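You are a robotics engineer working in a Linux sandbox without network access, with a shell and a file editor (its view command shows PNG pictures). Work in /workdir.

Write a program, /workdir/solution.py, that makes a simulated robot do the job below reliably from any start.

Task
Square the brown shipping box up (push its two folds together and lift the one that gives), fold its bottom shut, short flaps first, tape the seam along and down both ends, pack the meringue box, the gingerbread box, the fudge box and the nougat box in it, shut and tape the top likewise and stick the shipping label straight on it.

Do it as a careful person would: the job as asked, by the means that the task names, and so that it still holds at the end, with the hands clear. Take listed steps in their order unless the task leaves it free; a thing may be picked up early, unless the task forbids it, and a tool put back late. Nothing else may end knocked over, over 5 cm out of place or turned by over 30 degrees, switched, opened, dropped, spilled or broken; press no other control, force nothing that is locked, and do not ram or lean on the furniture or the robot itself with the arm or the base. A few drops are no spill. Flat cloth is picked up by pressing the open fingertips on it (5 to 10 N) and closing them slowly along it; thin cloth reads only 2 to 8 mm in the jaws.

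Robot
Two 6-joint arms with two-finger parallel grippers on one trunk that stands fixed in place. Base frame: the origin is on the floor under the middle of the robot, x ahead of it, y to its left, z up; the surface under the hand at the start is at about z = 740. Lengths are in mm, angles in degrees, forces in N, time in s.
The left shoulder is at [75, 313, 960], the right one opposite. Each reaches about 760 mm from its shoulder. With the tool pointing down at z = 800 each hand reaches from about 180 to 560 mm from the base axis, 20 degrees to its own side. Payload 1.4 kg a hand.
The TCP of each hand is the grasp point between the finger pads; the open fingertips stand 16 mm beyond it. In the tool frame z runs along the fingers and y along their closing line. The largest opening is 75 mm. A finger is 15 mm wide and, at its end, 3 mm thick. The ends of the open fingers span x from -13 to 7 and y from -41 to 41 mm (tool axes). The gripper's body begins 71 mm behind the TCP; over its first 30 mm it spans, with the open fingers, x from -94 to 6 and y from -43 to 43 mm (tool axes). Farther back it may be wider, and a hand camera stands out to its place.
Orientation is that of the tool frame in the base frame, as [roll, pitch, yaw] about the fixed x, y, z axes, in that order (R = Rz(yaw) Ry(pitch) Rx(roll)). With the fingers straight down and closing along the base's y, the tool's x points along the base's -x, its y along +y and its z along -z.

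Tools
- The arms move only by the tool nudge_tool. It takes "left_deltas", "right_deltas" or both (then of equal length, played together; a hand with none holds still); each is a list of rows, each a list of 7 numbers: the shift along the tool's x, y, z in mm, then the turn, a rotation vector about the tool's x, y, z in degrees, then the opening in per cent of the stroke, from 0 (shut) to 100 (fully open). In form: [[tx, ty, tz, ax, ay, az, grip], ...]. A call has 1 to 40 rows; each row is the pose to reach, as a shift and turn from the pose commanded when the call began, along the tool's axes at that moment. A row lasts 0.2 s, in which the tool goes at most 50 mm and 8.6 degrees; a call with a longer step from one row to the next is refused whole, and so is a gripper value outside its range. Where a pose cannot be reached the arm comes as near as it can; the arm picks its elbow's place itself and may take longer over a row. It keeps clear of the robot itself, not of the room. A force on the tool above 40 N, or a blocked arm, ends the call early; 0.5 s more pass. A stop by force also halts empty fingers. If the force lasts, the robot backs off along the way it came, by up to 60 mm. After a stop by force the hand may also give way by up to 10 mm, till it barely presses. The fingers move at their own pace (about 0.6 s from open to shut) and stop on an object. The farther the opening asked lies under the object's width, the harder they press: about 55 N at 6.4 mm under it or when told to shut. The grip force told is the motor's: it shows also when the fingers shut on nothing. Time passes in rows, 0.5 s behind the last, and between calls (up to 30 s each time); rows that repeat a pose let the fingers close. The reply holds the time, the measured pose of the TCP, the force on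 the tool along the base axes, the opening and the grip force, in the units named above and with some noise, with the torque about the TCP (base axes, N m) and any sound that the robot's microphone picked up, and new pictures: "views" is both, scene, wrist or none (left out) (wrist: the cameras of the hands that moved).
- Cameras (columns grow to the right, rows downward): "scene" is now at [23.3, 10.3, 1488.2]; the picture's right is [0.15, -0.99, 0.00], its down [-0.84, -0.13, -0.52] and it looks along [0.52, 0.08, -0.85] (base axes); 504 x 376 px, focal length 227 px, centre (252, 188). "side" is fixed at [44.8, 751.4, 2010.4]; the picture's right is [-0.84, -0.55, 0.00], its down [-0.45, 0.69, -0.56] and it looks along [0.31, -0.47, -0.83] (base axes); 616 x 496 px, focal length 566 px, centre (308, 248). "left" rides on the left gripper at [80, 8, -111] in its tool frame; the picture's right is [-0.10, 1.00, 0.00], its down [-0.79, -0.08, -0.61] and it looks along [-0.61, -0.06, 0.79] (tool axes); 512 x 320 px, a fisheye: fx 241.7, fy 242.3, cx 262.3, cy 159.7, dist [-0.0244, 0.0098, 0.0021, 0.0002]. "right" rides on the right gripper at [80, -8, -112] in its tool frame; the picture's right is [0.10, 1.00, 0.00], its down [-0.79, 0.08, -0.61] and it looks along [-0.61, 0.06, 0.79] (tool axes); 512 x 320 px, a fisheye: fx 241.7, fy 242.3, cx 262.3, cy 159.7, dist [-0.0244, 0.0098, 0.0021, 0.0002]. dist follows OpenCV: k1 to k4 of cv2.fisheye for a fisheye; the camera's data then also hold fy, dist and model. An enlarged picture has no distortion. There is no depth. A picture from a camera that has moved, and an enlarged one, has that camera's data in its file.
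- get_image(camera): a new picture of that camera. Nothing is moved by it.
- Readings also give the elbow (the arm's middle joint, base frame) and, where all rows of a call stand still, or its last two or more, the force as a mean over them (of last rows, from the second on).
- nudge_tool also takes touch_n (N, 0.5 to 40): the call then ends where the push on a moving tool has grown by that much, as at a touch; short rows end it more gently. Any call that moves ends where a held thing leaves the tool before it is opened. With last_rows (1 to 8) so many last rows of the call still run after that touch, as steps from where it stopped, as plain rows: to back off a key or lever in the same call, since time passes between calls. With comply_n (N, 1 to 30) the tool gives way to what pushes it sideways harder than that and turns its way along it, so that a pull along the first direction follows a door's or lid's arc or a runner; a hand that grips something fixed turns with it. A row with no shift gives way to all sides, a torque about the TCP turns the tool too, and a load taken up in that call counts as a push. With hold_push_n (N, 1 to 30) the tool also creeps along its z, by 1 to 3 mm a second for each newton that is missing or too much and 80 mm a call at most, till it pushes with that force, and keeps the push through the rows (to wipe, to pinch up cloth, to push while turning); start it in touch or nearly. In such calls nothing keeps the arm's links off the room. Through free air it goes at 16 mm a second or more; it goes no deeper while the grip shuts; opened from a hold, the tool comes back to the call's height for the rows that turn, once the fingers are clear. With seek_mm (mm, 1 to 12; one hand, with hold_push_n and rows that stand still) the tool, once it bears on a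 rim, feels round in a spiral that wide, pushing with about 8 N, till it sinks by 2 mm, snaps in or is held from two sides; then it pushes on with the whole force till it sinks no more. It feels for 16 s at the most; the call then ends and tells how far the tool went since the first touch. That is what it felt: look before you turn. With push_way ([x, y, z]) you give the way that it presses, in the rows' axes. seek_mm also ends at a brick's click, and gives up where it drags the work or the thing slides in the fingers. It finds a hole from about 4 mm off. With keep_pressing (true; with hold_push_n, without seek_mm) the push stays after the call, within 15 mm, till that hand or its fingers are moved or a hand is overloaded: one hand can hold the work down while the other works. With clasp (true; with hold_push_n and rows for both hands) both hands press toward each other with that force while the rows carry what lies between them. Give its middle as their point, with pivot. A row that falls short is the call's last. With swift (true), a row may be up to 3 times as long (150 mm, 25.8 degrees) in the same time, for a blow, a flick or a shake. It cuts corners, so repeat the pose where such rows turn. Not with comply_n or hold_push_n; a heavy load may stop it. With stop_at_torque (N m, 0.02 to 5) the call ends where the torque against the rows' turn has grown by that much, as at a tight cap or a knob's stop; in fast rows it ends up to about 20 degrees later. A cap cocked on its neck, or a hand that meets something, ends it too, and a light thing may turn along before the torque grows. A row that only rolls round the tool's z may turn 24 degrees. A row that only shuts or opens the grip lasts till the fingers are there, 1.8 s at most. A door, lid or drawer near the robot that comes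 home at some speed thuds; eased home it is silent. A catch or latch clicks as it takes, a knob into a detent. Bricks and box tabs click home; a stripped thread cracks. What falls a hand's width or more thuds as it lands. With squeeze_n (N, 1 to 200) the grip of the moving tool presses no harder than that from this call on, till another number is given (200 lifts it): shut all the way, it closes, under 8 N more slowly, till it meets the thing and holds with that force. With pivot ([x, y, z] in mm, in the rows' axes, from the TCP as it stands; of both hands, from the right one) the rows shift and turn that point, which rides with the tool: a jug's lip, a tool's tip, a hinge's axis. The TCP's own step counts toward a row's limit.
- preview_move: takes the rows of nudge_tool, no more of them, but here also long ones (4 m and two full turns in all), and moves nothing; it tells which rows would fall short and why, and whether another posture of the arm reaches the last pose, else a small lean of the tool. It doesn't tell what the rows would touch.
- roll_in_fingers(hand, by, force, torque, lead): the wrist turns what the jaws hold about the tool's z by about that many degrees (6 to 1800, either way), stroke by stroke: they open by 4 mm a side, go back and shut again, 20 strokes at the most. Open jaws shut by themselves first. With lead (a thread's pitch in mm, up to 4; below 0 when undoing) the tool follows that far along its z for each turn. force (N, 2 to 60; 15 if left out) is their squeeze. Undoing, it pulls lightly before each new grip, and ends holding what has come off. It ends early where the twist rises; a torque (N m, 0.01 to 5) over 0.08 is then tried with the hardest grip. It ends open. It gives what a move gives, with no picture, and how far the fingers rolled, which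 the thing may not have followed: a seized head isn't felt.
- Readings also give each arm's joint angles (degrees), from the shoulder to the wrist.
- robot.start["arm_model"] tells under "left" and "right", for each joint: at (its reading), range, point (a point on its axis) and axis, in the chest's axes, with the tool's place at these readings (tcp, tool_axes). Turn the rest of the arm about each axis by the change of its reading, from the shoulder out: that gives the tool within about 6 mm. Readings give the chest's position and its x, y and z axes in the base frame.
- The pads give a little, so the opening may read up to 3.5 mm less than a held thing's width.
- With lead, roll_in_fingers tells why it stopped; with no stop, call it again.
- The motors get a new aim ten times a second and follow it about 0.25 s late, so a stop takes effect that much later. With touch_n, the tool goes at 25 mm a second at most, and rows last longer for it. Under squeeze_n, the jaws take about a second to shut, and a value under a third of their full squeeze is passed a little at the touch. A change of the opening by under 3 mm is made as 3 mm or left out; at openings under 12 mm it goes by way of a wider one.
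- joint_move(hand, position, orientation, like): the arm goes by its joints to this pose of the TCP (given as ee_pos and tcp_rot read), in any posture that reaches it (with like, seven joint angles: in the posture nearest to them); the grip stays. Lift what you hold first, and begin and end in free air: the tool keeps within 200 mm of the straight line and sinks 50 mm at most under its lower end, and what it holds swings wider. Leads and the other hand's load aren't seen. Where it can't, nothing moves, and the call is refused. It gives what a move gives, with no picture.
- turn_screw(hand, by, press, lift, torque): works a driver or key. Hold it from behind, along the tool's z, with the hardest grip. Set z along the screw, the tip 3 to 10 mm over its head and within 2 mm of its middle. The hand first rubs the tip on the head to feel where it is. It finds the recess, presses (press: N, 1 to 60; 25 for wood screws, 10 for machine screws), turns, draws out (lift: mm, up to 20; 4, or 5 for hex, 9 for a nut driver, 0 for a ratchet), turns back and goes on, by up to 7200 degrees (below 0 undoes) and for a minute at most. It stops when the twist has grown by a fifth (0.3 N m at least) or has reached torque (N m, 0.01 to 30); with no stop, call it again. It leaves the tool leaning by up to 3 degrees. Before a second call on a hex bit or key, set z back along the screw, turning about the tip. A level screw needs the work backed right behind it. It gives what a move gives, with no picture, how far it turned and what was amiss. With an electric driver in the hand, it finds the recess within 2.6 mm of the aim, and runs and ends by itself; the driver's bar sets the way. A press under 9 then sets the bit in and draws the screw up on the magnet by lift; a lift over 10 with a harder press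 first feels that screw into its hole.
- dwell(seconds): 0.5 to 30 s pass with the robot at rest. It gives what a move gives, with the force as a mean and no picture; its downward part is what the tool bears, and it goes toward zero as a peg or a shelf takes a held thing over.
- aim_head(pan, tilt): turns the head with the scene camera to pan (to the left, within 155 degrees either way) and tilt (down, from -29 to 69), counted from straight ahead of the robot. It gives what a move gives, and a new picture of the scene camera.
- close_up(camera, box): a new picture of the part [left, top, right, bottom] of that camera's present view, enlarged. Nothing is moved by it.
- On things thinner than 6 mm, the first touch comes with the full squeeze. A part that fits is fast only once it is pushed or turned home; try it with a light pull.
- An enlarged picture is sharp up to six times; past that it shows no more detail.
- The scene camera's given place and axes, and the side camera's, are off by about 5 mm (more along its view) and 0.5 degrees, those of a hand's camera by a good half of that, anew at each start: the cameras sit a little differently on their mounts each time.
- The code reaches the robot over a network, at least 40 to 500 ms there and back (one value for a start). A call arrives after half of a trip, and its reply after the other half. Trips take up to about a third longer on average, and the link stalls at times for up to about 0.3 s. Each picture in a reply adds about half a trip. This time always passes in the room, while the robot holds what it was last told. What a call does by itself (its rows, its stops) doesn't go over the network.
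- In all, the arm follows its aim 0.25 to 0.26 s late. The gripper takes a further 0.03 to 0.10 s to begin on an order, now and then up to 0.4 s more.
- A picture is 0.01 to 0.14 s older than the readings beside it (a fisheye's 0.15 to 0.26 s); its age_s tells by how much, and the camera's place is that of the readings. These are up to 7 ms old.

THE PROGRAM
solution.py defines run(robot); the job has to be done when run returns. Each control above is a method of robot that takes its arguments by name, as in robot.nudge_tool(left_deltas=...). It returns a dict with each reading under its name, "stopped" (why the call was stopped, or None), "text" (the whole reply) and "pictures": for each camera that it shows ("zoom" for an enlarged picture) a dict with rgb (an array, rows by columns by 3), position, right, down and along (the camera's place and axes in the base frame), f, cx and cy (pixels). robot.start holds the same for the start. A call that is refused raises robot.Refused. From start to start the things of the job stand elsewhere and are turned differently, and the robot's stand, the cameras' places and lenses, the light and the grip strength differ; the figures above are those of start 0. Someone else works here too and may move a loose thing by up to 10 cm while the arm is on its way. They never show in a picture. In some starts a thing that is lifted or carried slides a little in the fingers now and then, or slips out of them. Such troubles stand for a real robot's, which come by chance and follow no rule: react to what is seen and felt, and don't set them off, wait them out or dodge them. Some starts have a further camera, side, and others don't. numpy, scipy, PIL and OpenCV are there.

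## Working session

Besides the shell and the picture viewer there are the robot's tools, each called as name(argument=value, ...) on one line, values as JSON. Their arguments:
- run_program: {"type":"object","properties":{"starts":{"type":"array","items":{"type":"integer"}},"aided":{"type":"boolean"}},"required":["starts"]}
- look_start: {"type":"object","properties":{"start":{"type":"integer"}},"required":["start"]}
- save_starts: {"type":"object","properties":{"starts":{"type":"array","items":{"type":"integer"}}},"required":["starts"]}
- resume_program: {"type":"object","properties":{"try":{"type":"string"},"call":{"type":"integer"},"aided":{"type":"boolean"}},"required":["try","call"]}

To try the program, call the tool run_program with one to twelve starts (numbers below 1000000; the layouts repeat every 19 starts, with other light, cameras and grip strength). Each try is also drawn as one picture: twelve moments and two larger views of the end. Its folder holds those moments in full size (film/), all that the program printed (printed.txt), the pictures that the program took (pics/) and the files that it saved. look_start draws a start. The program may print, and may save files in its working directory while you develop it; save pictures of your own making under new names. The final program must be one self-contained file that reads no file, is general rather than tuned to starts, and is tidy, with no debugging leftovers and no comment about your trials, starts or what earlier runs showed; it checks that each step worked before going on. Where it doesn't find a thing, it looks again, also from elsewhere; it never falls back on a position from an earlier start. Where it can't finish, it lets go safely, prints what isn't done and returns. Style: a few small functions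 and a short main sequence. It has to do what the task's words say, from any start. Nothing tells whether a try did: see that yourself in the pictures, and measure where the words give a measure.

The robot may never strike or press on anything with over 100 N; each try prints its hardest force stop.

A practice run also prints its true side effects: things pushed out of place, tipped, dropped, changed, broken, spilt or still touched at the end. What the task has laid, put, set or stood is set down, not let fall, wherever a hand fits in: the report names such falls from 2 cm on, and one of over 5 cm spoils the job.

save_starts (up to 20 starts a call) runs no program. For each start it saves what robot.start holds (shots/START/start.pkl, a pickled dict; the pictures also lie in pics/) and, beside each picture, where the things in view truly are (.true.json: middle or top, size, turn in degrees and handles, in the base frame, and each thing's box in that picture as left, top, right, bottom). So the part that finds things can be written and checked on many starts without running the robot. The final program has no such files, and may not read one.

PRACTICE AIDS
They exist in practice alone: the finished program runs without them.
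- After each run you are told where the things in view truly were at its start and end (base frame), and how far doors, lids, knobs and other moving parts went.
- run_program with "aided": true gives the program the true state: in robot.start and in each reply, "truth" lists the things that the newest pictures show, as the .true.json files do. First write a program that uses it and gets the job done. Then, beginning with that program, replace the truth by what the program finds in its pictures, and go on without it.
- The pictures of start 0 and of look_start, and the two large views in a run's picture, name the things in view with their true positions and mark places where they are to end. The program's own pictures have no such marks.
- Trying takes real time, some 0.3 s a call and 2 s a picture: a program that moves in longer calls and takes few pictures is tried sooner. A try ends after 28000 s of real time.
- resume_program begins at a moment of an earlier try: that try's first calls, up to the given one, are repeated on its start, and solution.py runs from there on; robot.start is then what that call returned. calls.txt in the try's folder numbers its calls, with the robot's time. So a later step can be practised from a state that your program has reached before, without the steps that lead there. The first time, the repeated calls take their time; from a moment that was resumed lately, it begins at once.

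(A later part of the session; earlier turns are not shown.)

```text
start 18: the program ran to its end; ended at 2551 s after 1349 calls; force stops 0; side effects: none; picture: runs/111_start18/film.png
truly, at the start (base frame, mm): brown shipping box middle [378.0, 130.0, 742.0], turned -90.0 degrees; meringue box middle [360.0, 316.0, 761.0], turned -17.0 degrees; brown shipping box inside top [333.0, 130.0, 823.0], turned -90.0 degrees; gingerbread box middle [334.0, 450.0, 757.0], turned -92.0 degrees; fudge box middle [404.0, -428.0, 755.0], turned 12.0 degrees; nougat box middle [296.0, -411.0, 754.0], turned -64.0 degrees; shipping label middle [483.0, 350.0, 815.0], turned -90.0 degrees; label feeder middle [509.0, 350.0, 777.0], turned -90.0 degrees; brown shipping box left wall middle [378.0, 160.0, 748.0], turned to 2.0 degrees (shut 90.0, open 0.0); brown shipping box left bottom flap middle [291.0, 160.0, 748.0], turned to 0.0 degrees (shut 90.0, open 0.0); brown shipping box left top flap middle [466.0, 160.0, 748.0], turned to 0.0 degrees (shut 90.0, open 0.0); red tape gun middle [386.0, -254.0, 769.0], turned -2.0 degrees; brown shipping box front bottom flap middle [287.0, 130.0, 742.0], turned to 0.0 degrees (shut 90.0, open 0.0); short toadstool stem middle [348.0, -620.0, 777.0], turned -90.0 degrees; brown shipping box front top flap middle [469.0, 130.0, 742.0], turned to 0.0 degrees (shut 90.0, open 0.0); chocolate fir middle [448.0, -620.0, 795.0], turned -90.0 degrees
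truly, at the end (base frame, mm): brown shipping box middle [403.0, -82.0, 792.0], turned 153.0 degrees; meringue box middle [498.0, 0.0, 768.0], turned -28.0 degrees; brown shipping box inside top [439.0, -9.0, 748.0], turned 153.0 degrees; gingerbread box middle [466.0, -63.0, 764.0], turned 153.0 degrees; fudge box middle [369.0, -14.0, 762.0], turned 153.0 degrees; nougat box middle [414.0, 49.0, 761.0], turned 154.0 degrees; shipping label middle [461.0, 25.0, 845.0], turned -117.0 degrees; short toadstool stem middle [348.0, -620.0, 777.0], turned -90.0 degrees; chocolate fir middle [448.0, -620.0, 795.0], turned -90.0 degrees; tall toadstool stem middle [398.0, -670.0, 788.0], turned -90.0 degrees; chocolate fir middle [448.0, -670.0, 795.0], turned -90.0 degrees; cake pillar middle [498.0, -620.0, 801.0], turned -90.0 degrees; short toadstool stem middle [348.0, -720.0, 777.0], turned -90.0 degrees; label feeder middle [509.0, 350.0, 777.0], turned -90.0 degrees; red tape gun middle [392.0, -247.0, 769.0], turned 0.0 degrees; cake pillar middle [498.0, -670.0, 801.0], turned -90.0 degrees
truly, parts that move: brown shipping box left wall turns from 90 (shut) to 0 (open) degrees: 2 at the start, 2 to 135 on the way, 89.2 at the end; brown shipping box left bottom flap turns from 90 (shut) to 0 (open) degrees: 0 at the start, -0.3 to 137 on the way, 89.7 at the end; brown shipping box left top flap turns from 90 (shut) to 0 (open) degrees: 0 at the start, -1.5 to 127.4 on the way, 89.9 at the end; brown shipping box front bottom flap turns from 90 (shut) to 0 (open) degrees: 0 at the start, -0.5 to 90.3 on the way, 90 at the end; brown shipping box front top flap turns from 90 (shut) to 0 (open) degrees: 0 at the start, -2.1 to 90.3 on the way, 89.9 at the end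; brown shipping box back top flap turns from 90 (shut) to 0 (open) degrees: 0 at the start, -1.1 to 90.3 on the way, 90.2 at the end; brown shipping box back wall turns from 90 (shut) to 0 (open) degrees: 178 at the start, 45 to 178 on the way, 90.8 at the end; brown shipping box right top flap turns from 90 (shut) to 0 (open) degrees: -0 at the start, -2.3 to 136 on the way, 89.9 at the end

start 19: the program ran to its end; ended at 1145 s after 601 calls; force stops 0; side effects: none; picture: runs/111_start19/film.png
truly, at the start (base frame, mm): brown shipping box middle [504.0, 75.0, 742.0], turned -119.0 degrees; meringue box middle [397.0, 285.0, 761.0], turned -116.0 degrees; brown shipping box inside top [465.0, 97.0, 824.0], turned -119.0 degrees; gingerbread box middle [386.0, 494.0, 757.0], turned -124.0 degrees; fudge box middle [631.0, -405.0, 755.0], turned 38.0 degrees; nougat box middle [439.0, -404.0, 754.0], turned -151.0 degrees; shipping label middle [512.0, 390.0, 815.0], turned -109.0 degrees; brown shipping box back bottom flap middle [346.0, -20.0, 751.0], turned to 0.0 degrees (shut 90.0, open 0.0); brown shipping box back wall middle [426.0, -65.0, 751.0], turned to 178.0 degrees (shut 90.0, open 0.0); brown shipping box left bottom flap middle [442.0, 144.0, 749.0], turned to 0.0 degrees (shut 90.0, open 0.0); brown shipping box front bottom flap middle [424.0, 119.0, 742.0], turned to 0.0 degrees (shut 90.0, open 0.0); brown shipping box back top flap middle [506.0, -109.0, 751.0], turned to 0.5 degrees (shut 90.0, open 0.0); brown shipping box left wall middle [518.0, 101.0, 749.0], turned to 2.0 degrees (shut 90.0, open 0.0); label feeder middle [537.0, 382.0, 777.0], turned -109.0 degrees; red tape gun middle [566.0, -213.0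, 769.0], turned -7.0 degrees; brown shipping box front top flap middle [584.0, 31.0, 742.0], turned to -0.0 degrees (shut 90.0, open 0.0)
truly, at the end (base frame, mm): brown shipping box middle [416.0, -101.0, 871.0], turned -17.0 degrees; meringue box middle [379.0, 300.0, 761.0], turned -140.0 degrees; brown shipping box inside top [439.0, -23.0, 916.0], turned -17.0 degrees; gingerbread box middle [386.0, 494.0, 757.0], turned -124.0 degrees; fudge box middle [631.0, -405.0, 755.0], turned 38.0 degrees; nougat box middle [439.0, -404.0, 754.0], turned -151.0 degrees; shipping label middle [512.0, 390.0, 815.0], turned -109.0 degrees; short toadstool stem middle [448.0, -620.0, 777.0], turned -90.0 degrees; label feeder middle [537.0, 382.0, 777.0], turned -109.0 degrees; tall toadstool stem middle [498.0, -670.0, 788.0], turned -90.0 degrees; short toadstool stem middle [448.0, -720.0, 777.0], turned -90.0 degrees; chocolate fir middle [548.0, -620.0, 795.0], turned -90.0 degrees; chocolate fir middle [548.0, -670.0, 795.0], turned -90.0 degrees; cake pillar middle [598.0, -620.0, 801.0], turned -90.0 degrees; drying block middle [523.0, -695.0, 754.0], turned -90.0 degrees; chocolate fir middle [548.0, -720.0, 795.0], turned -90.0 degrees
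truly, parts that move: brown shipping box back bottom flap turns from 90 (shut) to 0 (open) degrees: 0 at the start, -2 to 90.3 on the way, 53.2 at the end; brown shipping box back wall turns from 90 (shut) to 0 (open) degrees: 178 at the start, 45 to 178 on the way, 91.7 at the end; brown shipping box left bottom flap turns from 90 (shut) to 0 (open) degrees: 0 at the start, -0.2 to 134.4 on the way, 88.6 at the end; brown shipping box front bottom flap turns from 90 (shut) to 0 (open) degrees: 0 at the start, -3.5 to 90.3 on the way, 53.2 at the end; brown shipping box back top flap turns from 90 (shut) to 0 (open) degrees: 0.5 at the start, 0 to 3.4 on the way, 1.1 at the end; brown shipping box left wall turns from 90 (shut) to 0 (open) degrees: 2 at the start, 2 to 135 on the way, 88.3 at the end; brown shipping box front top flap turns from 90 (shut) to 0 (open) degrees: -0 at the start, -1.6 to 1.5 on the way, 0.8 at the end; brown shipping box left top flap turns from 90 (shut) to 0 (open) degrees: 0 at the start, 0 to 0 on the way, 0 at the end
Stopped, because the box can't be made out. Not done: tape the bottom; put the tape gun back; turn the box over; pack the meringue box; pack the gingerbread box; pack the fudge box; pack the nougat box; fold the top's short flaps; fold the top's long flaps; tape the top; put the tape gun back; take the label; stick the label on

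start 25: the program ran to its end; ended at 2649 s after 1451 calls; force stops 1, the hardest at 43 N; side effects: none; picture: runs/111_start25/film.png
truly, at the start (base frame, mm): brown shipping box middle [397.0, -43.0, 742.0], turned -119.0 degrees; meringue box middle [255.0, 170.0, 761.0], turned -59.0 degrees; brown shipping box inside top [358.0, -22.0, 823.0], turned -119.0 degrees; gingerbread box middle [362.0, 192.0, 757.0], turned -64.0 degrees; fudge box middle [275.0, -572.0, 755.0], turned 156.0 degrees; nougat box middle [467.0, -554.0, 754.0], turned -60.0 degrees; shipping label middle [535.0, 182.0, 815.0], turned -105.0 degrees; short toadstool stem middle [348.0, -770.0, 777.0], turned -90.0 degrees; chocolate fir middle [448.0, -770.0, 795.0], turned -90.0 degrees; tall toadstool stem middle [398.0, -820.0, 788.0], turned -90.0 degrees; cake pillar middle [498.0, -770.0, 801.0], turned -90.0 degrees; red tape gun middle [476.0, -370.0, 769.0], turned 16.0 degrees; chocolate fir middle [448.0, -820.0, 795.0], turned -90.0 degrees; short toadstool stem middle [348.0, -870.0, 777.0], turned -90.0 degrees; cake pillar middle [498.0, -820.0, 801.0], turned -90.0 degrees; drying block middle [423.0, -845.0, 754.0], turned -90.0 degrees
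truly, at the end (base frame, mm): brown shipping box middle [411.0, -108.0, 792.0], turned 157.0 degrees; meringue box middle [503.0, -18.0, 768.0], turned -26.0 degrees; brown shipping box inside top [443.0, -33.0, 748.0], turned 157.0 degrees; gingerbread box middle [476.0, -87.0, 764.0], turned -23.0 degrees; fudge box middle [377.0, -44.0, 762.0], turned -25.0 degrees; nougat box middle [418.0, 21.0, 761.0], turned 157.0 degrees; shipping label middle [459.0, 9.0, 845.0], turned -112.0 degrees; red tape gun middle [487.0, -361.0, 769.0], turned 17.0 degrees; short toadstool stem middle [348.0, -770.0, 777.0], turned -90.0 degrees; chocolate fir middle [448.0, -770.0, 795.0], turned -90.0 degrees; cake pillar middle [498.0, -770.0, 801.0], turned -90.0 degrees; tall toadstool stem middle [398.0, -820.0, 788.0], turned -90.0 degrees
truly, parts that move: brown shipping box right top flap turns from 90 (shut) to 0 (open) degrees: -0 at the start, -2.4 to 135.7 on the way, 89.9 at the end; brown shipping box right wall turns from 90 (shut) to 0 (open) degrees: 2 at the start, 2 to 135 on the way, 88.9 at the end; brown shipping box back top flap turns from 90 (shut) to 0 (open) degrees: 0 at the start, -0.7 to 90.3 on the way, 90.2 at the end; brown shipping box back wall turns from 90 (shut) to 0 (open) degrees: 178 at the start, 45 to 178 on the way, 91.1 at the end; brown shipping box right bottom flap turns from 90 (shut) to 0 (open) degrees: -0 at the start, -0 to 132.5 on the way, 89.7 at the end; brown shipping box back bottom flap turns from 90 (shut) to 0 (open) degrees: 0 at the start, -2.2 to 90.3 on the way, 90 at the end; brown shipping box left wall turns from 90 (shut) to 0 (open) degrees: 2 at the start, 2 to 135 on the way, 88.9 at the end; brown shipping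 box left bottom flap turns from 90 (shut) to 0 (open) degrees: 0 at the start, 0 to 135.5 on the way, 89.7 at the end

start 27: the program ran to its end; ended at 1286 s after 632 calls; force stops 0; side effects: none; picture: runs/111_start27/film.png
truly, at the start (base frame, mm): brown shipping box middle [407.0, -79.0, 742.0], turned -77.0 degrees; meringue box middle [457.0, 320.0, 761.0], turned -162.0 degrees; brown shipping box inside top [364.0, -89.0, 823.0], turned -77.0 degrees; gingerbread box middle [483.0, 194.0, 757.0], turned -115.0 degrees; fudge box middle [550.0, -624.0, 755.0], turned 129.0 degrees; nougat box middle [661.0, -557.0, 754.0], turned -11.0 degrees; shipping label middle [643.0, 171.0, 815.0], turned -95.0 degrees; brown shipping box back bottom flap middle [354.0, -256.0, 751.0], turned to 0.0 degrees (shut 90.0, open 0.0); short toadstool stem middle [448.0, -770.0, 777.0], turned -90.0 degrees; brown shipping box back wall middle [443.0, -235.0, 751.0], turned to 178.0 degrees (shut 90.0, open 0.0)
truly, at the end (base frame, mm): brown shipping box middle [447.0, -83.0, 853.0], turned 91.0 degrees; meringue box middle [457.0, 320.0, 761.0], turned -162.0 degrees; brown shipping box inside top [490.0, -1.0, 857.0], turned 91.0 degrees; gingerbread box middle [483.0, 194.0, 757.0], turned -115.0 degrees; fudge box middle [550.0, -624.0, 755.0], turned 129.0 degrees; nougat box middle [661.0, -557.0, 754.0], turned -11.0 degrees; shipping label middle [643.0, 171.0, 815.0], turned -95.0 degrees; short toadstool stem middle [448.0, -770.0, 777.0], turned -90.0 degrees; red tape gun middle [575.0, -405.0, 769.0], turned -7.0 degrees; brown shipping box back top flap middle [354.0, 79.0, 854.0], turned to 0.7 degrees (shut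 90.0, open 0.0); brown shipping box front top flap middle [355.0, -83.0, 853.0], turned to 1.2 degrees (shut 90.0, open 0.0)
truly, parts that move: brown shipping box back bottom flap turns from 90 (shut) to 0 (open) degrees: 0 at the start, -2.1 to 90.3 on the way, 89.9 at the end; brown shipping box back wall turns from 90 (shut) to 0 (open) degrees: 178 at the start, 45 to 178 on the way, 92.3 at the end; brown shipping box left top flap turns from 90 (shut) to 0 (open) degrees: 0 at the start, 0 to 0 on the way, 0 at the end; brown shipping box left wall turns from 90 (shut) to 0 (open) degrees: 2 at the start, 2 to 135 on the way, 87.7 at the end; brown shipping box front top flap turns from 90 (shut) to 0 (open) degrees: 0 at the start, -0.7 to 4.3 on the way, 1.2 at the end; brown shipping box left bottom flap turns from 90 (shut) to 0 (open) degrees: 0 at the start, 0 to 137 on the way, 89.7 at the end; brown shipping box front bottom flap turns from 90 (shut) to 0 (open) degrees: 0 at the start, -3 to 90.3 on the way, 90 at the end; brown shipping box back top flap turns from 90 (shut) to 0 (open) degrees: 0 at the start, 0 to 2.4 on the way, 0.7 at the end
Stopped, because the box can't be made out. Not done: turn the box over; pack the meringue box; pack the gingerbread box; pack the fudge box; pack the nougat box; fold the top's short flaps; fold the top's long flaps; tape the top; put the tape gun back; take the label; stick the label on

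start 36: the program ran to its end; ended at 1204 s after 660 calls; force stops 0; side effects: none; picture: runs/111_start36/film.png
truly, at the start (base frame, mm): brown shipping box middle [447.0, 18.0, 742.0], turned -74.0 degrees; meringue box middle [383.0, 218.0, 761.0], turned 115.0 degrees; brown shipping box inside top [404.0, 6.0, 823.0], turned -74.0 degrees; gingerbread box middle [445.0, 365.0, 757.0], turned -175.0 degrees; fudge box middle [447.0, -463.0, 755.0], turned -12.0 degrees; nougat box middle [394.0, -558.0, 754.0], turned -71.0 degrees; shipping label middle [609.0, 227.0, 815.0], turned -103.0 degrees; brown shipping box back bottom flap middle [403.0, -160.0, 751.0], turned to 0.0 degrees (shut 90.0, open 0.0); brown shipping box right bottom flap middle [415.0, -188.0, 745.0], turned to -0.0 degrees (shut 90.0, open 0.0); brown shipping box front bottom flap middle [359.0, -7.0, 742.0], turned to 0.0 degrees (shut 90.0, open 0.0); brown shipping box left bottom flap middle [355.0, 23.0, 748.0], turned to 0.0 degrees (shut 90.0, open 0.0); brown shipping box back wall middle [491.0, -135.0, 751.0], turned to 178.0 degrees (shut 90.0, open 0.0); brown shipping box right wall middle [500.0, -164.0, 745.0], turned to 2.0 degrees (shut 90.0, open 0.0); brown shipping box left wall middle [439.0, 47.0, 748.0], turned to 2.0 degrees (shut 90.0, open 0.0); brown shipping box back top flap middle [579.0, -110.0, 751.0], turned to 0.0 degrees (shut 90.0, open 0.0); brown shipping box front top flap middle [535.0, 44.0, 742.0], turned to 0.0 degrees (shut 90.0, open 0.0)
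truly, at the end (base frame, mm): brown shipping box middle [413.0, -81.0, 871.0], turned -23.0 degrees; meringue box middle [383.0, 218.0, 761.0], turned 115.0 degrees; brown shipping box inside top [445.0, -6.0, 916.0], turned -23.0 degrees; gingerbread box middle [445.0, 365.0, 757.0], turned -175.0 degrees; fudge box middle [447.0, -463.0, 755.0], turned -12.0 degrees; nougat box middle [394.0, -558.0, 754.0], turned -71.0 degrees; shipping label middle [609.0, 227.0, 815.0], turned -103.0 degrees; short toadstool stem middle [448.0, -720.0, 777.0], turned -90.0 degrees; chocolate fir middle [548.0, -720.0, 795.0], turned -90.0 degrees; tall toadstool stem middle [498.0, -770.0, 788.0], turned -90.0 degrees
truly, parts that move: brown shipping box back bottom flap turns from 90 (shut) to 0 (open) degrees: 0 at the start, -2 to 90.3 on the way, 90.2 at the end; brown shipping box right bottom flap turns from 90 (shut) to 0 (open) degrees: -0 at the start, -0 to 133.3 on the way, 90 at the end; brown shipping box front bottom flap turns from 90 (shut) to 0 (open) degrees: 0 at the start, -1.9 to 90.3 on the way, 90.2 at the end; brown shipping box left bottom flap turns from 90 (shut) to 0 (open) degrees: 0 at the start, 0 to 136.6 on the way, 90 at the end; brown shipping box back wall turns from 90 (shut) to 0 (open) degrees: 178 at the start, 45 to 178 on the way, 90.6 at the end; brown shipping box right wall turns from 90 (shut) to 0 (open) degrees: 2 at the start, 2 to 135 on the way, 89.4 at the end; brown shipping box left wall turns from 90 (shut) to 0 (open) degrees: 2 at the start, 2 to 135 on the way, 89.4 at the end; brown shipping box back top flap turns from 90 (shut) to 0 (open) degrees: 0 at the start, 0 to 3.4 on the way, 1.6 at the end
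Stopped, because the roller has left its track. Not done: tape the bottom; put the tape gun back; turn the box over; pack the meringue box; pack the gingerbread box; pack the fudge box; pack the nougat box; fold the top's short flaps; fold the top's long flaps; tape the top; put the tape gun back; take the label; stick the label on

start 29: the program ran to its end; ended at 2745 s after 1454 calls; force stops 0; side effects: none; picture: runs/111_start29/film.png
truly, at the start (base frame, mm): brown shipping box middle [259.0, 146.0, 742.0], turned -82.0 degrees; meringue box middle [219.0, 356.0, 761.0], turned -93.0 degrees; brown shipping box inside top [215.0, 139.0, 823.0], turned -82.0 degrees; gingerbread box middle [304.0, 461.0, 757.0], turned 7.0 degrees; fudge box middle [320.0, -429.0, 755.0], turned 58.0 degrees; nougat box middle [214.0, -408.0, 754.0], turned -58.0 degrees; shipping label middle [483.0, 347.0, 815.0], turned -99.0 degrees; brown shipping box left top flap middle [341.0, 189.0, 748.0], turned to 0.0 degrees (shut 90.0, open 0.0); red tape gun middle [432.0, -269.0, 769.0], turned -4.0 degrees; brown shipping box left wall middle [254.0, 176.0, 748.0], turned to 2.0 degrees (shut 90.0, open 0.0); brown shipping box front top flap middle [349.0, 159.0, 742.0], turned to 0.0 degrees (shut 90.0, open 0.0); brown shipping box left bottom flap middle [168.0, 163.0, 748.0], turned to 0.0 degrees (shut 90.0, open 0.0); short toadstool stem middle [298.0, -620.0, 777.0], turned -90.0 degrees; chocolate fir middle [398.0, -620.0, 795.0], turned -90.0 degrees; brown shipping box front bottom flap middle [169.0, 132.0, 742.0], turned to 0.0 degrees (shut 90.0, open 0.0); label feeder middle [508.0, 343.0, 777.0], turned -99.0 degrees
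truly, at the end (base frame, mm): brown shipping box middle [410.0, -95.0, 792.0], turned 156.0 degrees; meringue box middle [505.0, -7.0, 768.0], turned 154.0 degrees; brown shipping box inside top [443.0, -21.0, 748.0], turned 156.0 degrees; gingerbread box middle [475.0, -70.0, 764.0], turned -23.0 degrees; fudge box middle [370.0, -31.0, 762.0], turned 156.0 degrees; nougat box middle [410.0, 39.0, 761.0], turned 163.0 degrees; shipping label middle [461.0, 15.0, 846.0], turned -114.0 degrees; short toadstool stem middle [298.0, -620.0, 777.0], turned -90.0 degrees; chocolate fir middle [398.0, -620.0, 795.0], turned -90.0 degrees; tall toadstool stem middle [348.0, -670.0, 788.0], turned -90.0 degrees; cake pillar middle [448.0, -620.0, 801.0], turned -90.0 degrees; chocolate fir middle [398.0, -670.0, 795.0], turned -90.0 degrees; short toadstool stem middle [298.0, -720.0, 777.0], turned -90.0 degrees; cake pillar middle [448.0, -670.0, 801.0], turned -90.0 degrees; chocolate fir middle [398.0, -720.0, 795.0], turned -90.0 degrees; drying block middle [373.0, -695.0, 754.0], turned -90.0 degrees
truly, parts that move: brown shipping box left top flap turns from 90 (shut) to 0 (open) degrees: 0 at the start, -0.4 to 127.2 on the way, 89.8 at the end; brown shipping box left wall turns from 90 (shut) to 0 (open) degrees: 2 at the start, 2 to 135 on the way, 90 at the end; brown shipping box front top flap turns from 90 (shut) to 0 (open) degrees: 0 at the start, -2 to 90.3 on the way, 89.9 at the end; brown shipping box left bottom flap turns from 90 (shut) to 0 (open) degrees: 0 at the start, 0 to 135 on the way, 89.7 at the end; brown shipping box front bottom flap turns from 90 (shut) to 0 (open) degrees: 0 at the start, -0.6 to 90.3 on the way, 90 at the end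; brown shipping box back top flap turns from 90 (shut) to 0 (open) degrees: 0 at the start, -1.6 to 90.3 on the way, 90.1 at the end; brown shipping box right top flap turns from 90 (shut) to 0 (open) degrees: -0 at the start, -4.1 to 134.4 on the way, 89.8 at the end; brown shipping box back wall turns from 90 (shut) to 0 (open) degrees: 178 at the start, 45 to 178 on the way, 90 at the end
```

```bash
cd /workdir; cat l.sh; for s in 1 3 11 12 15 16 18 19 25 27 36 29; do echo "--- $s"; grep -E "MISS|STOP|GAVE|ALL DONE|heard|presser off" runs/111_start$s/log.txt | cut -c1-170 | head -24; done
```

```text
#!/bin/bash
# l.sh RUN [grep-pattern] : condensed log
cd /workdir; for d in runs/$1*; do echo "### $d"; grep -E "${2:-^==|MISS|STOP|UNREACH|heard|DONE|route}" $d/log.txt | cut -c1-${W:-200}; tail -n 6 $d/printed.txt | cut -c1-200; done
--- 1
  #402 heard: snap
MISS turn_over the box can't be made out
MISS turn_over the box can't be made out
MISS turn_over the box can't be made out
MISS turn_over the box can't be made out
GAVE UP
--- 3
MISS square_up the folds stay flat
MISS square_up the box slides from under the left hand
presser off
STOP stopped in row 1 (right hand): the arm was blocked; the commanded pose is now the measured one [] [(array([ 31.7, -16. , 138.6, -31.1,  31.6, -90. ]), array([-0.4,  
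MISS tape stopped in row 1 (right hand): the arm was blocked; the commanded pose is now the measured one
STOP stopped in row 1 (right hand): the arm was blocked; the commanded pose is now the measured one [] [(array([ 27.2, -13.3, 134.7, -36. ,  31.9, -93.9]), array([ 0.1, -
MISS withdraw stopped in row 1 (right hand): the arm was blocked; the commanded pose is now the measured one
STOP stopped in row 1 (right hand): the arm was blocked; the commanded pose is now the measured one [] [(array([ 27.1, -13.3, 134.8, -35.6,  31.9, -93.2]), array([-0.1, -
MISS withdraw stopped in row 1 (right hand): the arm was blocked; the commanded pose is now the measured one
STOP stopped in row 1 (right hand): the arm was blocked; the commanded pose is now the measured one [] [(array([ 27.2, -13.2, 134.8, -35.2,  31.9, -92.4]), array([ 0.1, -
MISS withdraw stopped in row 1 (right hand): the arm was blocked; the commanded pose is now the measured one
STOP stopped in row 1 (right hand): the arm was blocked; the commanded pose is now the measured one [] [(array([ 27.1, -13.2, 134.8, -34.8,  31.9, -91.8]), array([ 0. , -
MISS withdraw stopped in row 1 (right hand): the arm was blocked; the commanded pose is now the measured one
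GAVE UP
STOP stopped in row 1 (right hand): the arm was blocked; the commanded pose is now the measured one [] [(array([ 27.1, -13.2, 134.8, -34.4,  31.9, -91.1]), array([ 0.1, -
MISS tape stopped in row 1 (right hand): the arm was blocked; the commanded pose is now the measured one
STOP stopped in row 1 (right hand): the arm was blocked; the commanded pose is now the measured one [] [(array([ 27. , -13.2, 134.8, -34.1,  31.8, -90.4]), array([-0.1, -
MISS withdraw stopped in row 1 (right hand): the arm was blocked; the commanded pose is now the measured one
STOP stopped in row 1 (right hand): the arm was blocked; the commanded pose is now the measured one [] [(array([ 27.1, -13.2, 134.8, -33.8,  31.8, -89.8]), array([ 0.1, -
MISS withdraw stopped in row 1 (right hand): the arm was blocked; the commanded pose is now the measured one
STOP stopped in row 1 (right hand): the arm was blocked; the commanded pose is now the measured one [] [(array([ 27. , -13.2, 134.8, -33.5,  31.8, -89. ]), array([-0.1, -
MISS withdraw stopped in row 1 (right hand): the arm was blocked; the commanded pose is now the measured one
STOP stopped in row 1 (right hand): the arm was blocked; the commanded pose is now the measured one [] [(array([ 27.1, -13.2, 134.8, -33.2,  31.8, -88.4]), array([ 0.1, -
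MISS withdraw stopped in row 1 (right hand): the arm was blocked; the commanded pose is now the measured one
--- 11
STOP stopped in row 1 (left hand): the arm was blocked; the commanded pose is now the measured one [] [(array([ 30.4, -19.2, 138.7, -32. ,  30.6, -88.6]), array([ 0.8, -2
MISS tape stopped in row 1 (left hand): the arm was blocked; the commanded pose is now the measured one
  #498 heard: snap
MISS turn_over the box doesn't swing round
MISS turn_over the box can't be made out
MISS turn_over the box can't be made out
MISS turn_over the box can't be made out
GAVE UP
--- 12
  #499 heard: snap
MISS turn_over the box can't be made out
MISS turn_over the box can't be made out
MISS turn_over the box can't be made out
MISS turn_over the box can't be made out
GAVE UP
--- 15
STOP None ["right hand out of reach, approached as far as the arm can: row 1 (row 1: the arm can't take that pose from this posture; short by 0.0 mm and 3.0 degrees)"] [(
MISS tape an arm can't get there
MISS tape something is in the way of the left hand
  #425 heard: snap
  #533 heard: snap
MISS turn_over the box can't be made out
MISS turn_over the box can't be made out
MISS turn_over the box can't be made out
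MISS turn_over the box can't be made out
GAVE UP
--- 16
MISS stand_up something is in the way of the left hand
MISS stand_up the box can't be made out
MISS stand_up the box can't be made out
MISS stand_up the box can't be made out
GAVE UP
--- 18
STOP None ['right hand out of reach, approached as far as the arm can: row 2 (row 2: the arm would meet the other arm; short by 5.0 mm and 1.0 degrees)'] [(array([ 23.8, 
MISS tape an arm can't get there
  #450 heard: snap
  #570 heard: snap
MISS pack something is in the way of the left hand
  #1193 heard: snap
ALL DONE t=2549 22:33
--- 19
MISS fold_short the short flaps don't stay in
MISS tape the box can't be made out
MISS tape the box can't be made out
STOP None ["left hand out of reach, approached as far as the arm can: row 1 (row 1: the arm can't take that pose from this posture; short by 0.0 mm and 4.0 degrees)"] [(a
MISS withdraw an arm can't get there
MISS tape the box can't be made out
MISS tape the box can't be made out
GAVE UP
--- 25
  #492 heard: snap
STOP stopped in row 2 (left hand): the force on the tool passed its limit at 43 N (the readings are from after the stop); the commanded pose is now the measured one [] [(
MISS pack stopped in row 2 (left hand): the force on the tool passed its limit at 43 N (the readings are from after the stop); the commanded pose is now the measured one
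MISS pack something is in the way of the left hand
MISS pack something is in the way of the left hand
STOP stopped in row 4 (right hand): the arm was blocked; the commanded pose is now the measured one [] [(array([ 67. , -12.8, 157.1, -55. ,  90.5, -49.5]), array([ 1.9, -
MISS tape stopped in row 4 (right hand): the arm was blocked; the commanded pose is now the measured one
  #1173 heard: snap
  #1285 heard: snap
MISS put_gun something is in the way of the left hand
MISS withdraw an arm can't get there
MISS withdraw an arm can't get there
STOP None ['left hand out of reach, approached as far as the arm can: row 1 (row 1: joint 4 at its end (1 is at the shoulder); short by 34.0 mm and 6.0 degrees)'] [(array
MISS withdraw an arm can't get there
MISS withdraw an arm can't get there
GAVE UP
ALL DONE t=2648 22:35
--- 27
  #495 heard: snap
MISS turn_over the box can't be made out
MISS turn_over the box can't be made out
MISS turn_over the box can't be made out
MISS turn_over the box can't be made out
GAVE UP
--- 36
STOP stopped in row 1 (left hand): the arm was blocked; the commanded pose is now the measured one [] [(array([ 33.1, -19.7, 139.5, -34. ,  34.3, -86.4]), array([ 0.4, -2
MISS tape stopped in row 1 (left hand): the arm was blocked; the commanded pose is now the measured one
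STOP stopped in row 1 (left hand): the arm was blocked; the commanded pose is now the measured one [] [(array([ 33.3, -19.6, 139.6, -33.8,  34.6, -86.7]), array([ 0. , -1
MISS withdraw stopped in row 1 (left hand): the arm was blocked; the commanded pose is now the measured one
STOP stopped in row 1 (left hand): the arm was blocked; the commanded pose is now the measured one [] [(array([ 33.3, -19.6, 139.6, -33.8,  34.7, -85.3]), array([ 0.1, -1
MISS withdraw stopped in row 1 (left hand): the arm was blocked; the commanded pose is now the measured one
STOP stopped in row 1 (left hand): the arm was blocked; the commanded pose is now the measured one [] [(array([ 33.2, -19.6, 139.6, -33.7,  34.7, -84.2]), array([ 0. , -1
MISS withdraw stopped in row 1 (left hand): the arm was blocked; the commanded pose is now the measured one
STOP stopped in row 1 (left hand): the arm was blocked; the commanded pose is now the measured one [] [(array([ 33.2, -19.6, 139.6, -33.8,  34.7, -83. ]), array([ 0. , -1
MISS withdraw stopped in row 1 (left hand): the arm was blocked; the commanded pose is now the measured one
GAVE UP
STOP stopped in row 1 (left hand): the arm was blocked; the commanded pose is now the measured one [] [(array([ 33.2, -19.6, 139.6, -33.8,  34.7, -81.8]), array([ 0. , -1
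MISS tape stopped in row 1 (left hand): the arm was blocked; the commanded pose is now the measured one
STOP stopped in row 1 (left hand): the arm was blocked; the commanded pose is now the measured one [] [(array([ 33.2, -19.6, 139.6, -33.8,  34.7, -80.6]), array([ 0. , -1
MISS withdraw stopped in row 1 (left hand): the arm was blocked; the commanded pose is now the measured one
MISS tape the roller has left its track
  #506 heard: snap
  #576 heard: snap
MISS tape the roller has left its track
  #594 heard: snap
GAVE UP
--- 29
MISS square_up the folds don't give
MISS tape the roller has left its track
  #554 heard: snap
  #676 heard: snap
MISS pack the fingers missed the meringue box
MISS pack the fingers missed the gingerbread box
ALL DONE t=2743 22:35
```

```bash
cd /workdir; for s in 1 11 12 15 27 18 25 29; do echo "--- $s"; awk '/^== 9/{p=1} /MISS|^== 10/{if(p)exit} p' runs/111_start$s/log.txt | grep -E "turning|confirm|box \[|down" | sed -e "s/'centre'://; s/'yaw'://g; s/'tilt'://; s/| .*| in/in/" | cut -c1-200; done
```

```text
--- 1
turning [400.  -5.] (30, 112)
confirm shipping box [0.4 0. ] 0.47 [0.2 0.3] 0.47
   box [('', { [409.0, -82.0, 871.0],  -5.0,  90}), ('inside', {'top': [416.0, -1.0, 916.0],  -5.0})] mid [401.4  -5.8 899.8]
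#498 down! in [416.0, -1.0, 916.0] -5.0 | tips [413.6  77.1 900.3] [389.2 -88.7 899.3] | F [1 9 5] [ 0 -5  3]
confirm shipping box [ 0.4 -5.2] 0.45 [ 0.4 -5.6] 0.45
   box [('', { [454.0, -89.0, 853.0],  83.0,  88}), ('inside', {'top': [508.0, -13.0, 857.0],  83.0})] mid [424.2  -9.8 832.4]
#524 down! in [508.0, -13.0, 857.0] 83.0 | tips [436.8  73.4 836.9] [411.6 -92.9 828. ] | F [-2 10 11] [-2 -6  7]
--- 11
turning [400.  -5.] (30, 112)
confirm shipping box [ 0.3 -0.1] 0.47 [ 0.3 -0.1] 0.47
   box [('', { [392.0, -78.0, 871.0],  -11.0,  87}), ('inside', {'top': [406.0, 0.0, 920.0],  -11.0})] mid [399.7  -4.7 904.3]
#582 down! in [406.0, 0.0, 920.0] -11.0 | tips [415.4  77.5 906.9] [384.1 -87.  901.7] | F [ 1 10  3] [-1 -8  4]
confirm shipping box [ 1.  -5.4] 0.47 [ 1.1 -5.5] 0.47
   box [('', { [439.0, -90.0, 871.0],  -6.0,  90}), ('inside', {'top': [448.0, -9.0, 916.0],  -6.0})] mid [421.1 -12.2 829.6]
#610 down! in [448.0, -9.0, 916.0] -6.0 | tips [438.   69.  839.9] [404.1 -93.3 819.3] | F [-4  9 10] [-1 -8  3]
--- 12
turning [375.  -5.] (-22, 63)
confirm shipping box [-0.2  0.4] 0.46 [-0.   0.1] 0.46
   box [('', { [380.0, -82.0, 871.0],  -1.0,  88}), ('inside', {'top': [381.0, -2.0, 919.0],  -1.0})] mid [377.   -4.5 905.1]
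#586 down! in [381.0, -2.0, 919.0] -1.0 | tips [377.9  80.1 905. ] [376.1 -89.2 905.3] | F [ 1 10  5] [-2 -6  6]
confirm shipping box [ 1.3 -7.6] 0.41 [ 1.1 -7. ] 0.41
   box [('', { [416.0, -84.0, 853.0],  88.0,  88}), ('inside', {'top': [464.0, -4.0, 857.0],  88.0})] mid [402.7  -3.3 830.1]
#610 down! in [464.0, -4.0, 857.0] 88.0 | tips [405.3  81.3 832. ] [400.1 -88.  828.3] | F [-3  5  7] [-3 -7  7]
--- 15
turning [400.  -5.] (30, 112)
confirm shipping box [ 0.6 -0.2] 0.45 [ 0.4 -0.3] 0.45
   box [('', { [398.0, -94.0, 871.0],  -7.0,  89}), ('inside', {'top': [408.0, -13.0, 917.0],  -7.0})] mid [399.1  -6.6 901.1]
#620 down! in [408.0, -13.0, 917.0] -7.0 | tips [413.3  75.8 906.4] [385.  -89.  895.7] | F [0 7 5] [ 0 -6  4]
confirm shipping box [ 0.1 -5.7] 0.45 [ 0.2 -5.8] 0.45
   box [('', { [447.0, -99.0, 853.0],  82.0,  89}), ('inside', {'top': [501.0, -24.0, 854.0],  82.0})] mid [423.9  -9.2 827.4]
#649 down! in [501.0, -24.0, 854.0] 82.0 | tips [435.6  73.7 826.8] [412.1 -92.2 828.1] | F [-3  8  8] [ 1 -5  5]
--- 27
turning [390.  -5.] (-22, 63)
confirm shipping box [-0. -0.] 0.47 [-0. -0.] 0.47
   box [('', { [394.0, -82.0, 871.0],  -1.0,  88}), ('inside', {'top': [395.0, -2.0, 919.0],  -1.0})] mid [392.5  -5.2 904.7]
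#579 down! in [395.0, -2.0, 919.0] -1.0 | tips [394.4  78.7 906.9] [390.6 -89.2 902.4] | F [2 9 6] [ -1 -10   6]
confirm shipping box [ 1.1 -5.9] 0.43 [ 1.1 -5.9] 0.43
   box [('', { [447.0, -83.0, 853.0],  90.0,  88}), ('inside', {'top': [490.0, -1.0, 857.0],  90.0})] mid [415.9  -5.  837.6]
#603 down! in [490.0, -1.0, 857.0] 90.0 | tips [418.9  78.8 841.3] [412.9 -88.7 834. ] | F [-4 10 11] [ -4 -10  11]
--- 18
turning [400.  -5.] (30, 112)
confirm shipping box [0.3 0.2] 0.47 [0.3 0.3] 0.47
   box [('', { [401.0, -81.0, 871.0],  -6.0,  87}), ('inside', {'top': [409.0, -2.0, 920.0],  -6.0})] mid [399.4  -5.6 902.5]
#650 down! in [409.0, -2.0, 920.0] -6.0 | tips [413.6  77.  905.7] [385.2 -88.2 899.3] | F [-1  8  3] [ 0 -5  2]
confirm shipping box [ 0.3 -9.7] 0.49 [ 0.3 -9.7] 0.49
   box [('', { [409.0, -89.0, 792.0],  180.0,  88}), ('inside', {'top': [410.0, -5.0, 751.0],  180.0})] mid [424.6 -12.3 822.3]
#683 down! in [410.0, -5.0, 751.0] 180.0 | tips [431.5  70.5 823.2] [417.8 -95.  821.5] | F [-5  7  5] [ 2 -7  3]
--- 25
turning [390.  -5.] (-22, 63)
confirm shipping box [ 0.7 -0.5] 0.5 [ 0.6 -0.3] 0.5
   box [('', { [392.0, -79.0, 871.0],  -2.0,  89}), ('inside', {'top': [395.0, 2.0, 917.0],  -2.0})] mid [391.2  -4.2 904.1]
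#581 down! in [395.0, 2.0, 917.0] -2.0 | tips [393.5  79.6 904. ] [388.9 -88.  904.1] | F [-1  8  5] [-4 -9  5]
confirm shipping box [ 0.8 -5.4] 0.47 [ 0.8 -5.3] 0.47
   box [('', { [393.0, -79.0, 793.0],  -179.0,  89}), ('inside', {'top': [392.0, 3.0, 750.0],  -179.0})] mid [410.3  -4.7 822.7]
#609 down! in [392.0, 3.0, 750.0] -179.0 | tips [410.9  79.2 821.4] [409.7 -88.5 824. ] | F [-5  8  5] [-4 -7  6]
--- 29
turning [400.  -5.] (30, 112)
confirm shipping box [0. 0.] 0.5 [0.  0.3] 0.5
   box [('', { [406.0, -89.0, 871.0],  -8.0,  87}), ('inside', {'top': [416.0, -11.0, 921.0],  -8.0})] mid [399.2  -4.9 901.6]
#769 down! in [416.0, -11.0, 921.0] -8.0 | tips [416.8  76.5 908.8] [381.6 -86.3 894.5] | F [1 8 4] [-1 -8  2]
confirm shipping box [  2.5 -10. ] 0.53 [  2.6 -10.1] 0.53
   box [('', { [444.0, -93.0, 804.0],  175.0,  90}), ('inside', {'top': [446.0, -11.0, 760.0],  175.0})] mid [422.2  -5.5 811.9]
#799 down! in [446.0, -11.0, 760.0] 175.0 | tips [433.1  77.8 811.7] [411.3 -88.8 812.1] | F [-2  5  4] [ 0 -3  3]
```

```bash
cd /workdir && for s in 3 11 36; do echo "--- $s"; grep -n -B6 -A3 -m1 "STOP" runs/111_start$s/log.txt | cut -c1-520; done; grep -h "see gun" runs/111_start{1,12,27}/log.txt; head -3 runs/111_start3/calls.txt
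```

```text
--- 3
147-found tape gun [ 334.2 -334.3  769. ] 5.1 0.61
148-easiest 0  0.0
149-confirm tape gun [-5.5 -3.7] 0.71 [-5.4 -3.7] 0.71
150-see gun right [ 3.5  0.6 -3.4] [0.  0.2 3.6] 0.82
151-see gun right [-7.4  3.  -1.5] [ 0.   0.2 -4. ] 0.81
152-see gun left [2.8 1.5 2.4] [-0.  -0.7  2.4] 0.82
153:STOP stopped in row 1 (right hand): the arm was blocked; the commanded pose is now the measured one [] [(array([ 31.7, -16. , 138.6, -31.1,  31.6, -90. ]), array([-0.4,  0.7,  0.1, -1.1, -0.3, -0.3]), [0.5, 0.6, -0.4]), (array([ 27.3, -13.3, 134.9, -36.5,  31.5, -94.5]), array([ 0.3, -2.6, -2.8, -5.7, -1.1, -4. ]), [-0.6, -0.9, 0.5])]
154-anchor refused
155-anchor refused
156-MISS tape stopped in row 1 (right hand): the arm was blocked; the commanded pose is now the measured one
--- 11
86-easiest 0 -5 0.0
87-found tape gun [ 345.8 -271.6  769. ] -1.5 0.65
88-easiest 0  0.0
89-confirm tape gun [-3.1 -4.1] 0.74 [-5.3 -4. ] 0.73
90-see gun right [-4.   3.2  1.2] [-0.   0.9 -3.5] 0.79
91-see gun right [-0.1  1.1  0.8] [ 0.  -0.  -3.3] 0.8
92:STOP stopped in row 1 (left hand): the arm was blocked; the commanded pose is now the measured one [] [(array([ 30.4, -19.2, 138.7, -32. ,  30.6, -88.6]), array([ 0.8, -2.4, -3.1, -8.5,  0.8, -3.4]), [-0.3, 0.5, 0.1]), (array([ 22.5,  -0.8, 126.9, -36.5,  40.8,  93.1]), array([ 0.3,  1. , -0.6,  0.3,  0.7, -3.2]), [0.4, 0.2, -1.3])]
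93-MISS tape stopped in row 1 (left hand): the arm was blocked; the commanded pose is now the measured one
94-== None withdraw call 346 t=785 21:57 cpu 54
95-#347 miss! | bbf=53 bw=91 fbf=37 lbf=88 lw=89 rbf=88 rw=89 | in [445.0, -2.0, 916.0] -23.0 | tips [ 327.2  -11.1 1132.1] [ 373.8   11.  1131.7] | F [0 1 0] [ 1  0 -1]
--- 36
88-easiest 0 -5 0.0
89-found tape gun [ 492.5 -301.9  769. ] -7.3 0.62
90-easiest 0  0.0
91-confirm tape gun [-3.9 -5.9] 0.77 [-4.1 -5.8] 0.77
92-see gun right [-4.2  5.4 -3.5] [-0.   0.5 -3.1] 0.79
93-see gun right [-0.4  2.  -1.6] [ 0.   0.6 -3.7] 0.8
94:STOP stopped in row 1 (left hand): the arm was blocked; the commanded pose is now the measured one [] [(array([ 33.1, -19.7, 139.5, -34. ,  34.3, -86.4]), array([ 0.4, -2.6, -3.1, -7.5,  0.9, -3.9]), [-0.6, 0.4, 0.2]), (array([ 21.5,  -2.3, 127.5, -35.2,  41.3,  90.8]), array([-0.2,  1.1,  1.1,  0.2,  0.5, -3.6]), [0.2, -0.1, -0.8])]
95-MISS tape stopped in row 1 (left hand): the arm was blocked; the commanded pose is now the measured one
96-== None withdraw call 353 t=712 21:55 cpu 58
97-#354 miss! | bbf=53 bw=91 fbf=40 lbf=87 lw=89 rbf=88 rw=89 | in [442.0, -12.0, 916.0] -23.0 | tips [ 328.1   -9.1 1129.3] [ 374.5    4.8 1124.6] | F [-1  0  1] [-1  1 -1]
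see gun right [ 0.   1.6 -2. ] [-0.   4.  -0.7] 0.83
see gun right [-5.4  7.3 -1.3] [ 0.   0.8 -3.9] 0.81
see gun left [ 1.5 -0.2  1.4] [ 0.  -1.  -3.1] 0.82
see gun right [4.3 1.4 1.3] [-0.   0.4  0.8] 0.77
see gun right [-1.8  2.5 -0.4] [ 0.  -0.3 -2.7] 0.76
see gun right [-1.6  3.7 -0. ] [ 0.   0.3 -2.5] 0.76
see gun left [-3.5  3.7  0.5] [-0.  -0.9 -2.8] 0.79
see gun right [ 1.6  2.  -1.7] [ 0.   0.8 -1.9] 0.78
see gun right [-4.5  4.1 -6.3] [-0.  -0.5 -4.4] 0.8
see gun right [ 1.9  0.2 -1.8] [-0.   0.  -2.5] 0.83
see gun left [-0.3 -0.4  0.7] [ 0.  -1.  -4.3] 0.8
see gun right [-2.2 -1.2  0. ] [ 0.   0.7 -2.1] 0.79
see gun right [21.1  1.4  1.7] [ 0.  -0.8 -3.1] 0.77
see gun right [-0.2 -1.4 -0.3] [-0.   0.2 -4.1] 0.77
see gun left [ 0.8 -1.   0.5] [ 0.  -1.4 -3.8] 0.73
see gun right [-2.6  0.4  0. ] [-0.   1.3 -0.8] 0.75
see gun right [-1.8  0.1 -2.2] [ 0.   3.1 -3.2] 0.81
see gun right [-2.3  2.8  0.2] [ 0.   0.2 -3.4] 0.81
see gun left [3.1 1.  1.1] [ 0.  -0.7  3.2] 0.79
see gun right [-2.6 -0.5 -1.4] [-0.   1.4 -1.8] 0.78
see gun right [ 4.9  2.8 -0.6] [-0.  -0.6 -4.5] 0.76
see gun right [0.5 3.9 0. ] [ 0.  -0.1 -2.7] 0.77
see gun left [ 8.2 -4.2 -0.7] [ 0.  -0.3  3.1] 0.75
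see gun right [-7.5 -1.6 -1.7] [-0.   0.4 -2. ] 0.75
1 0.8 s joint_move
2 1.8 s joint_move
3 4.0 s nudge_tool
```

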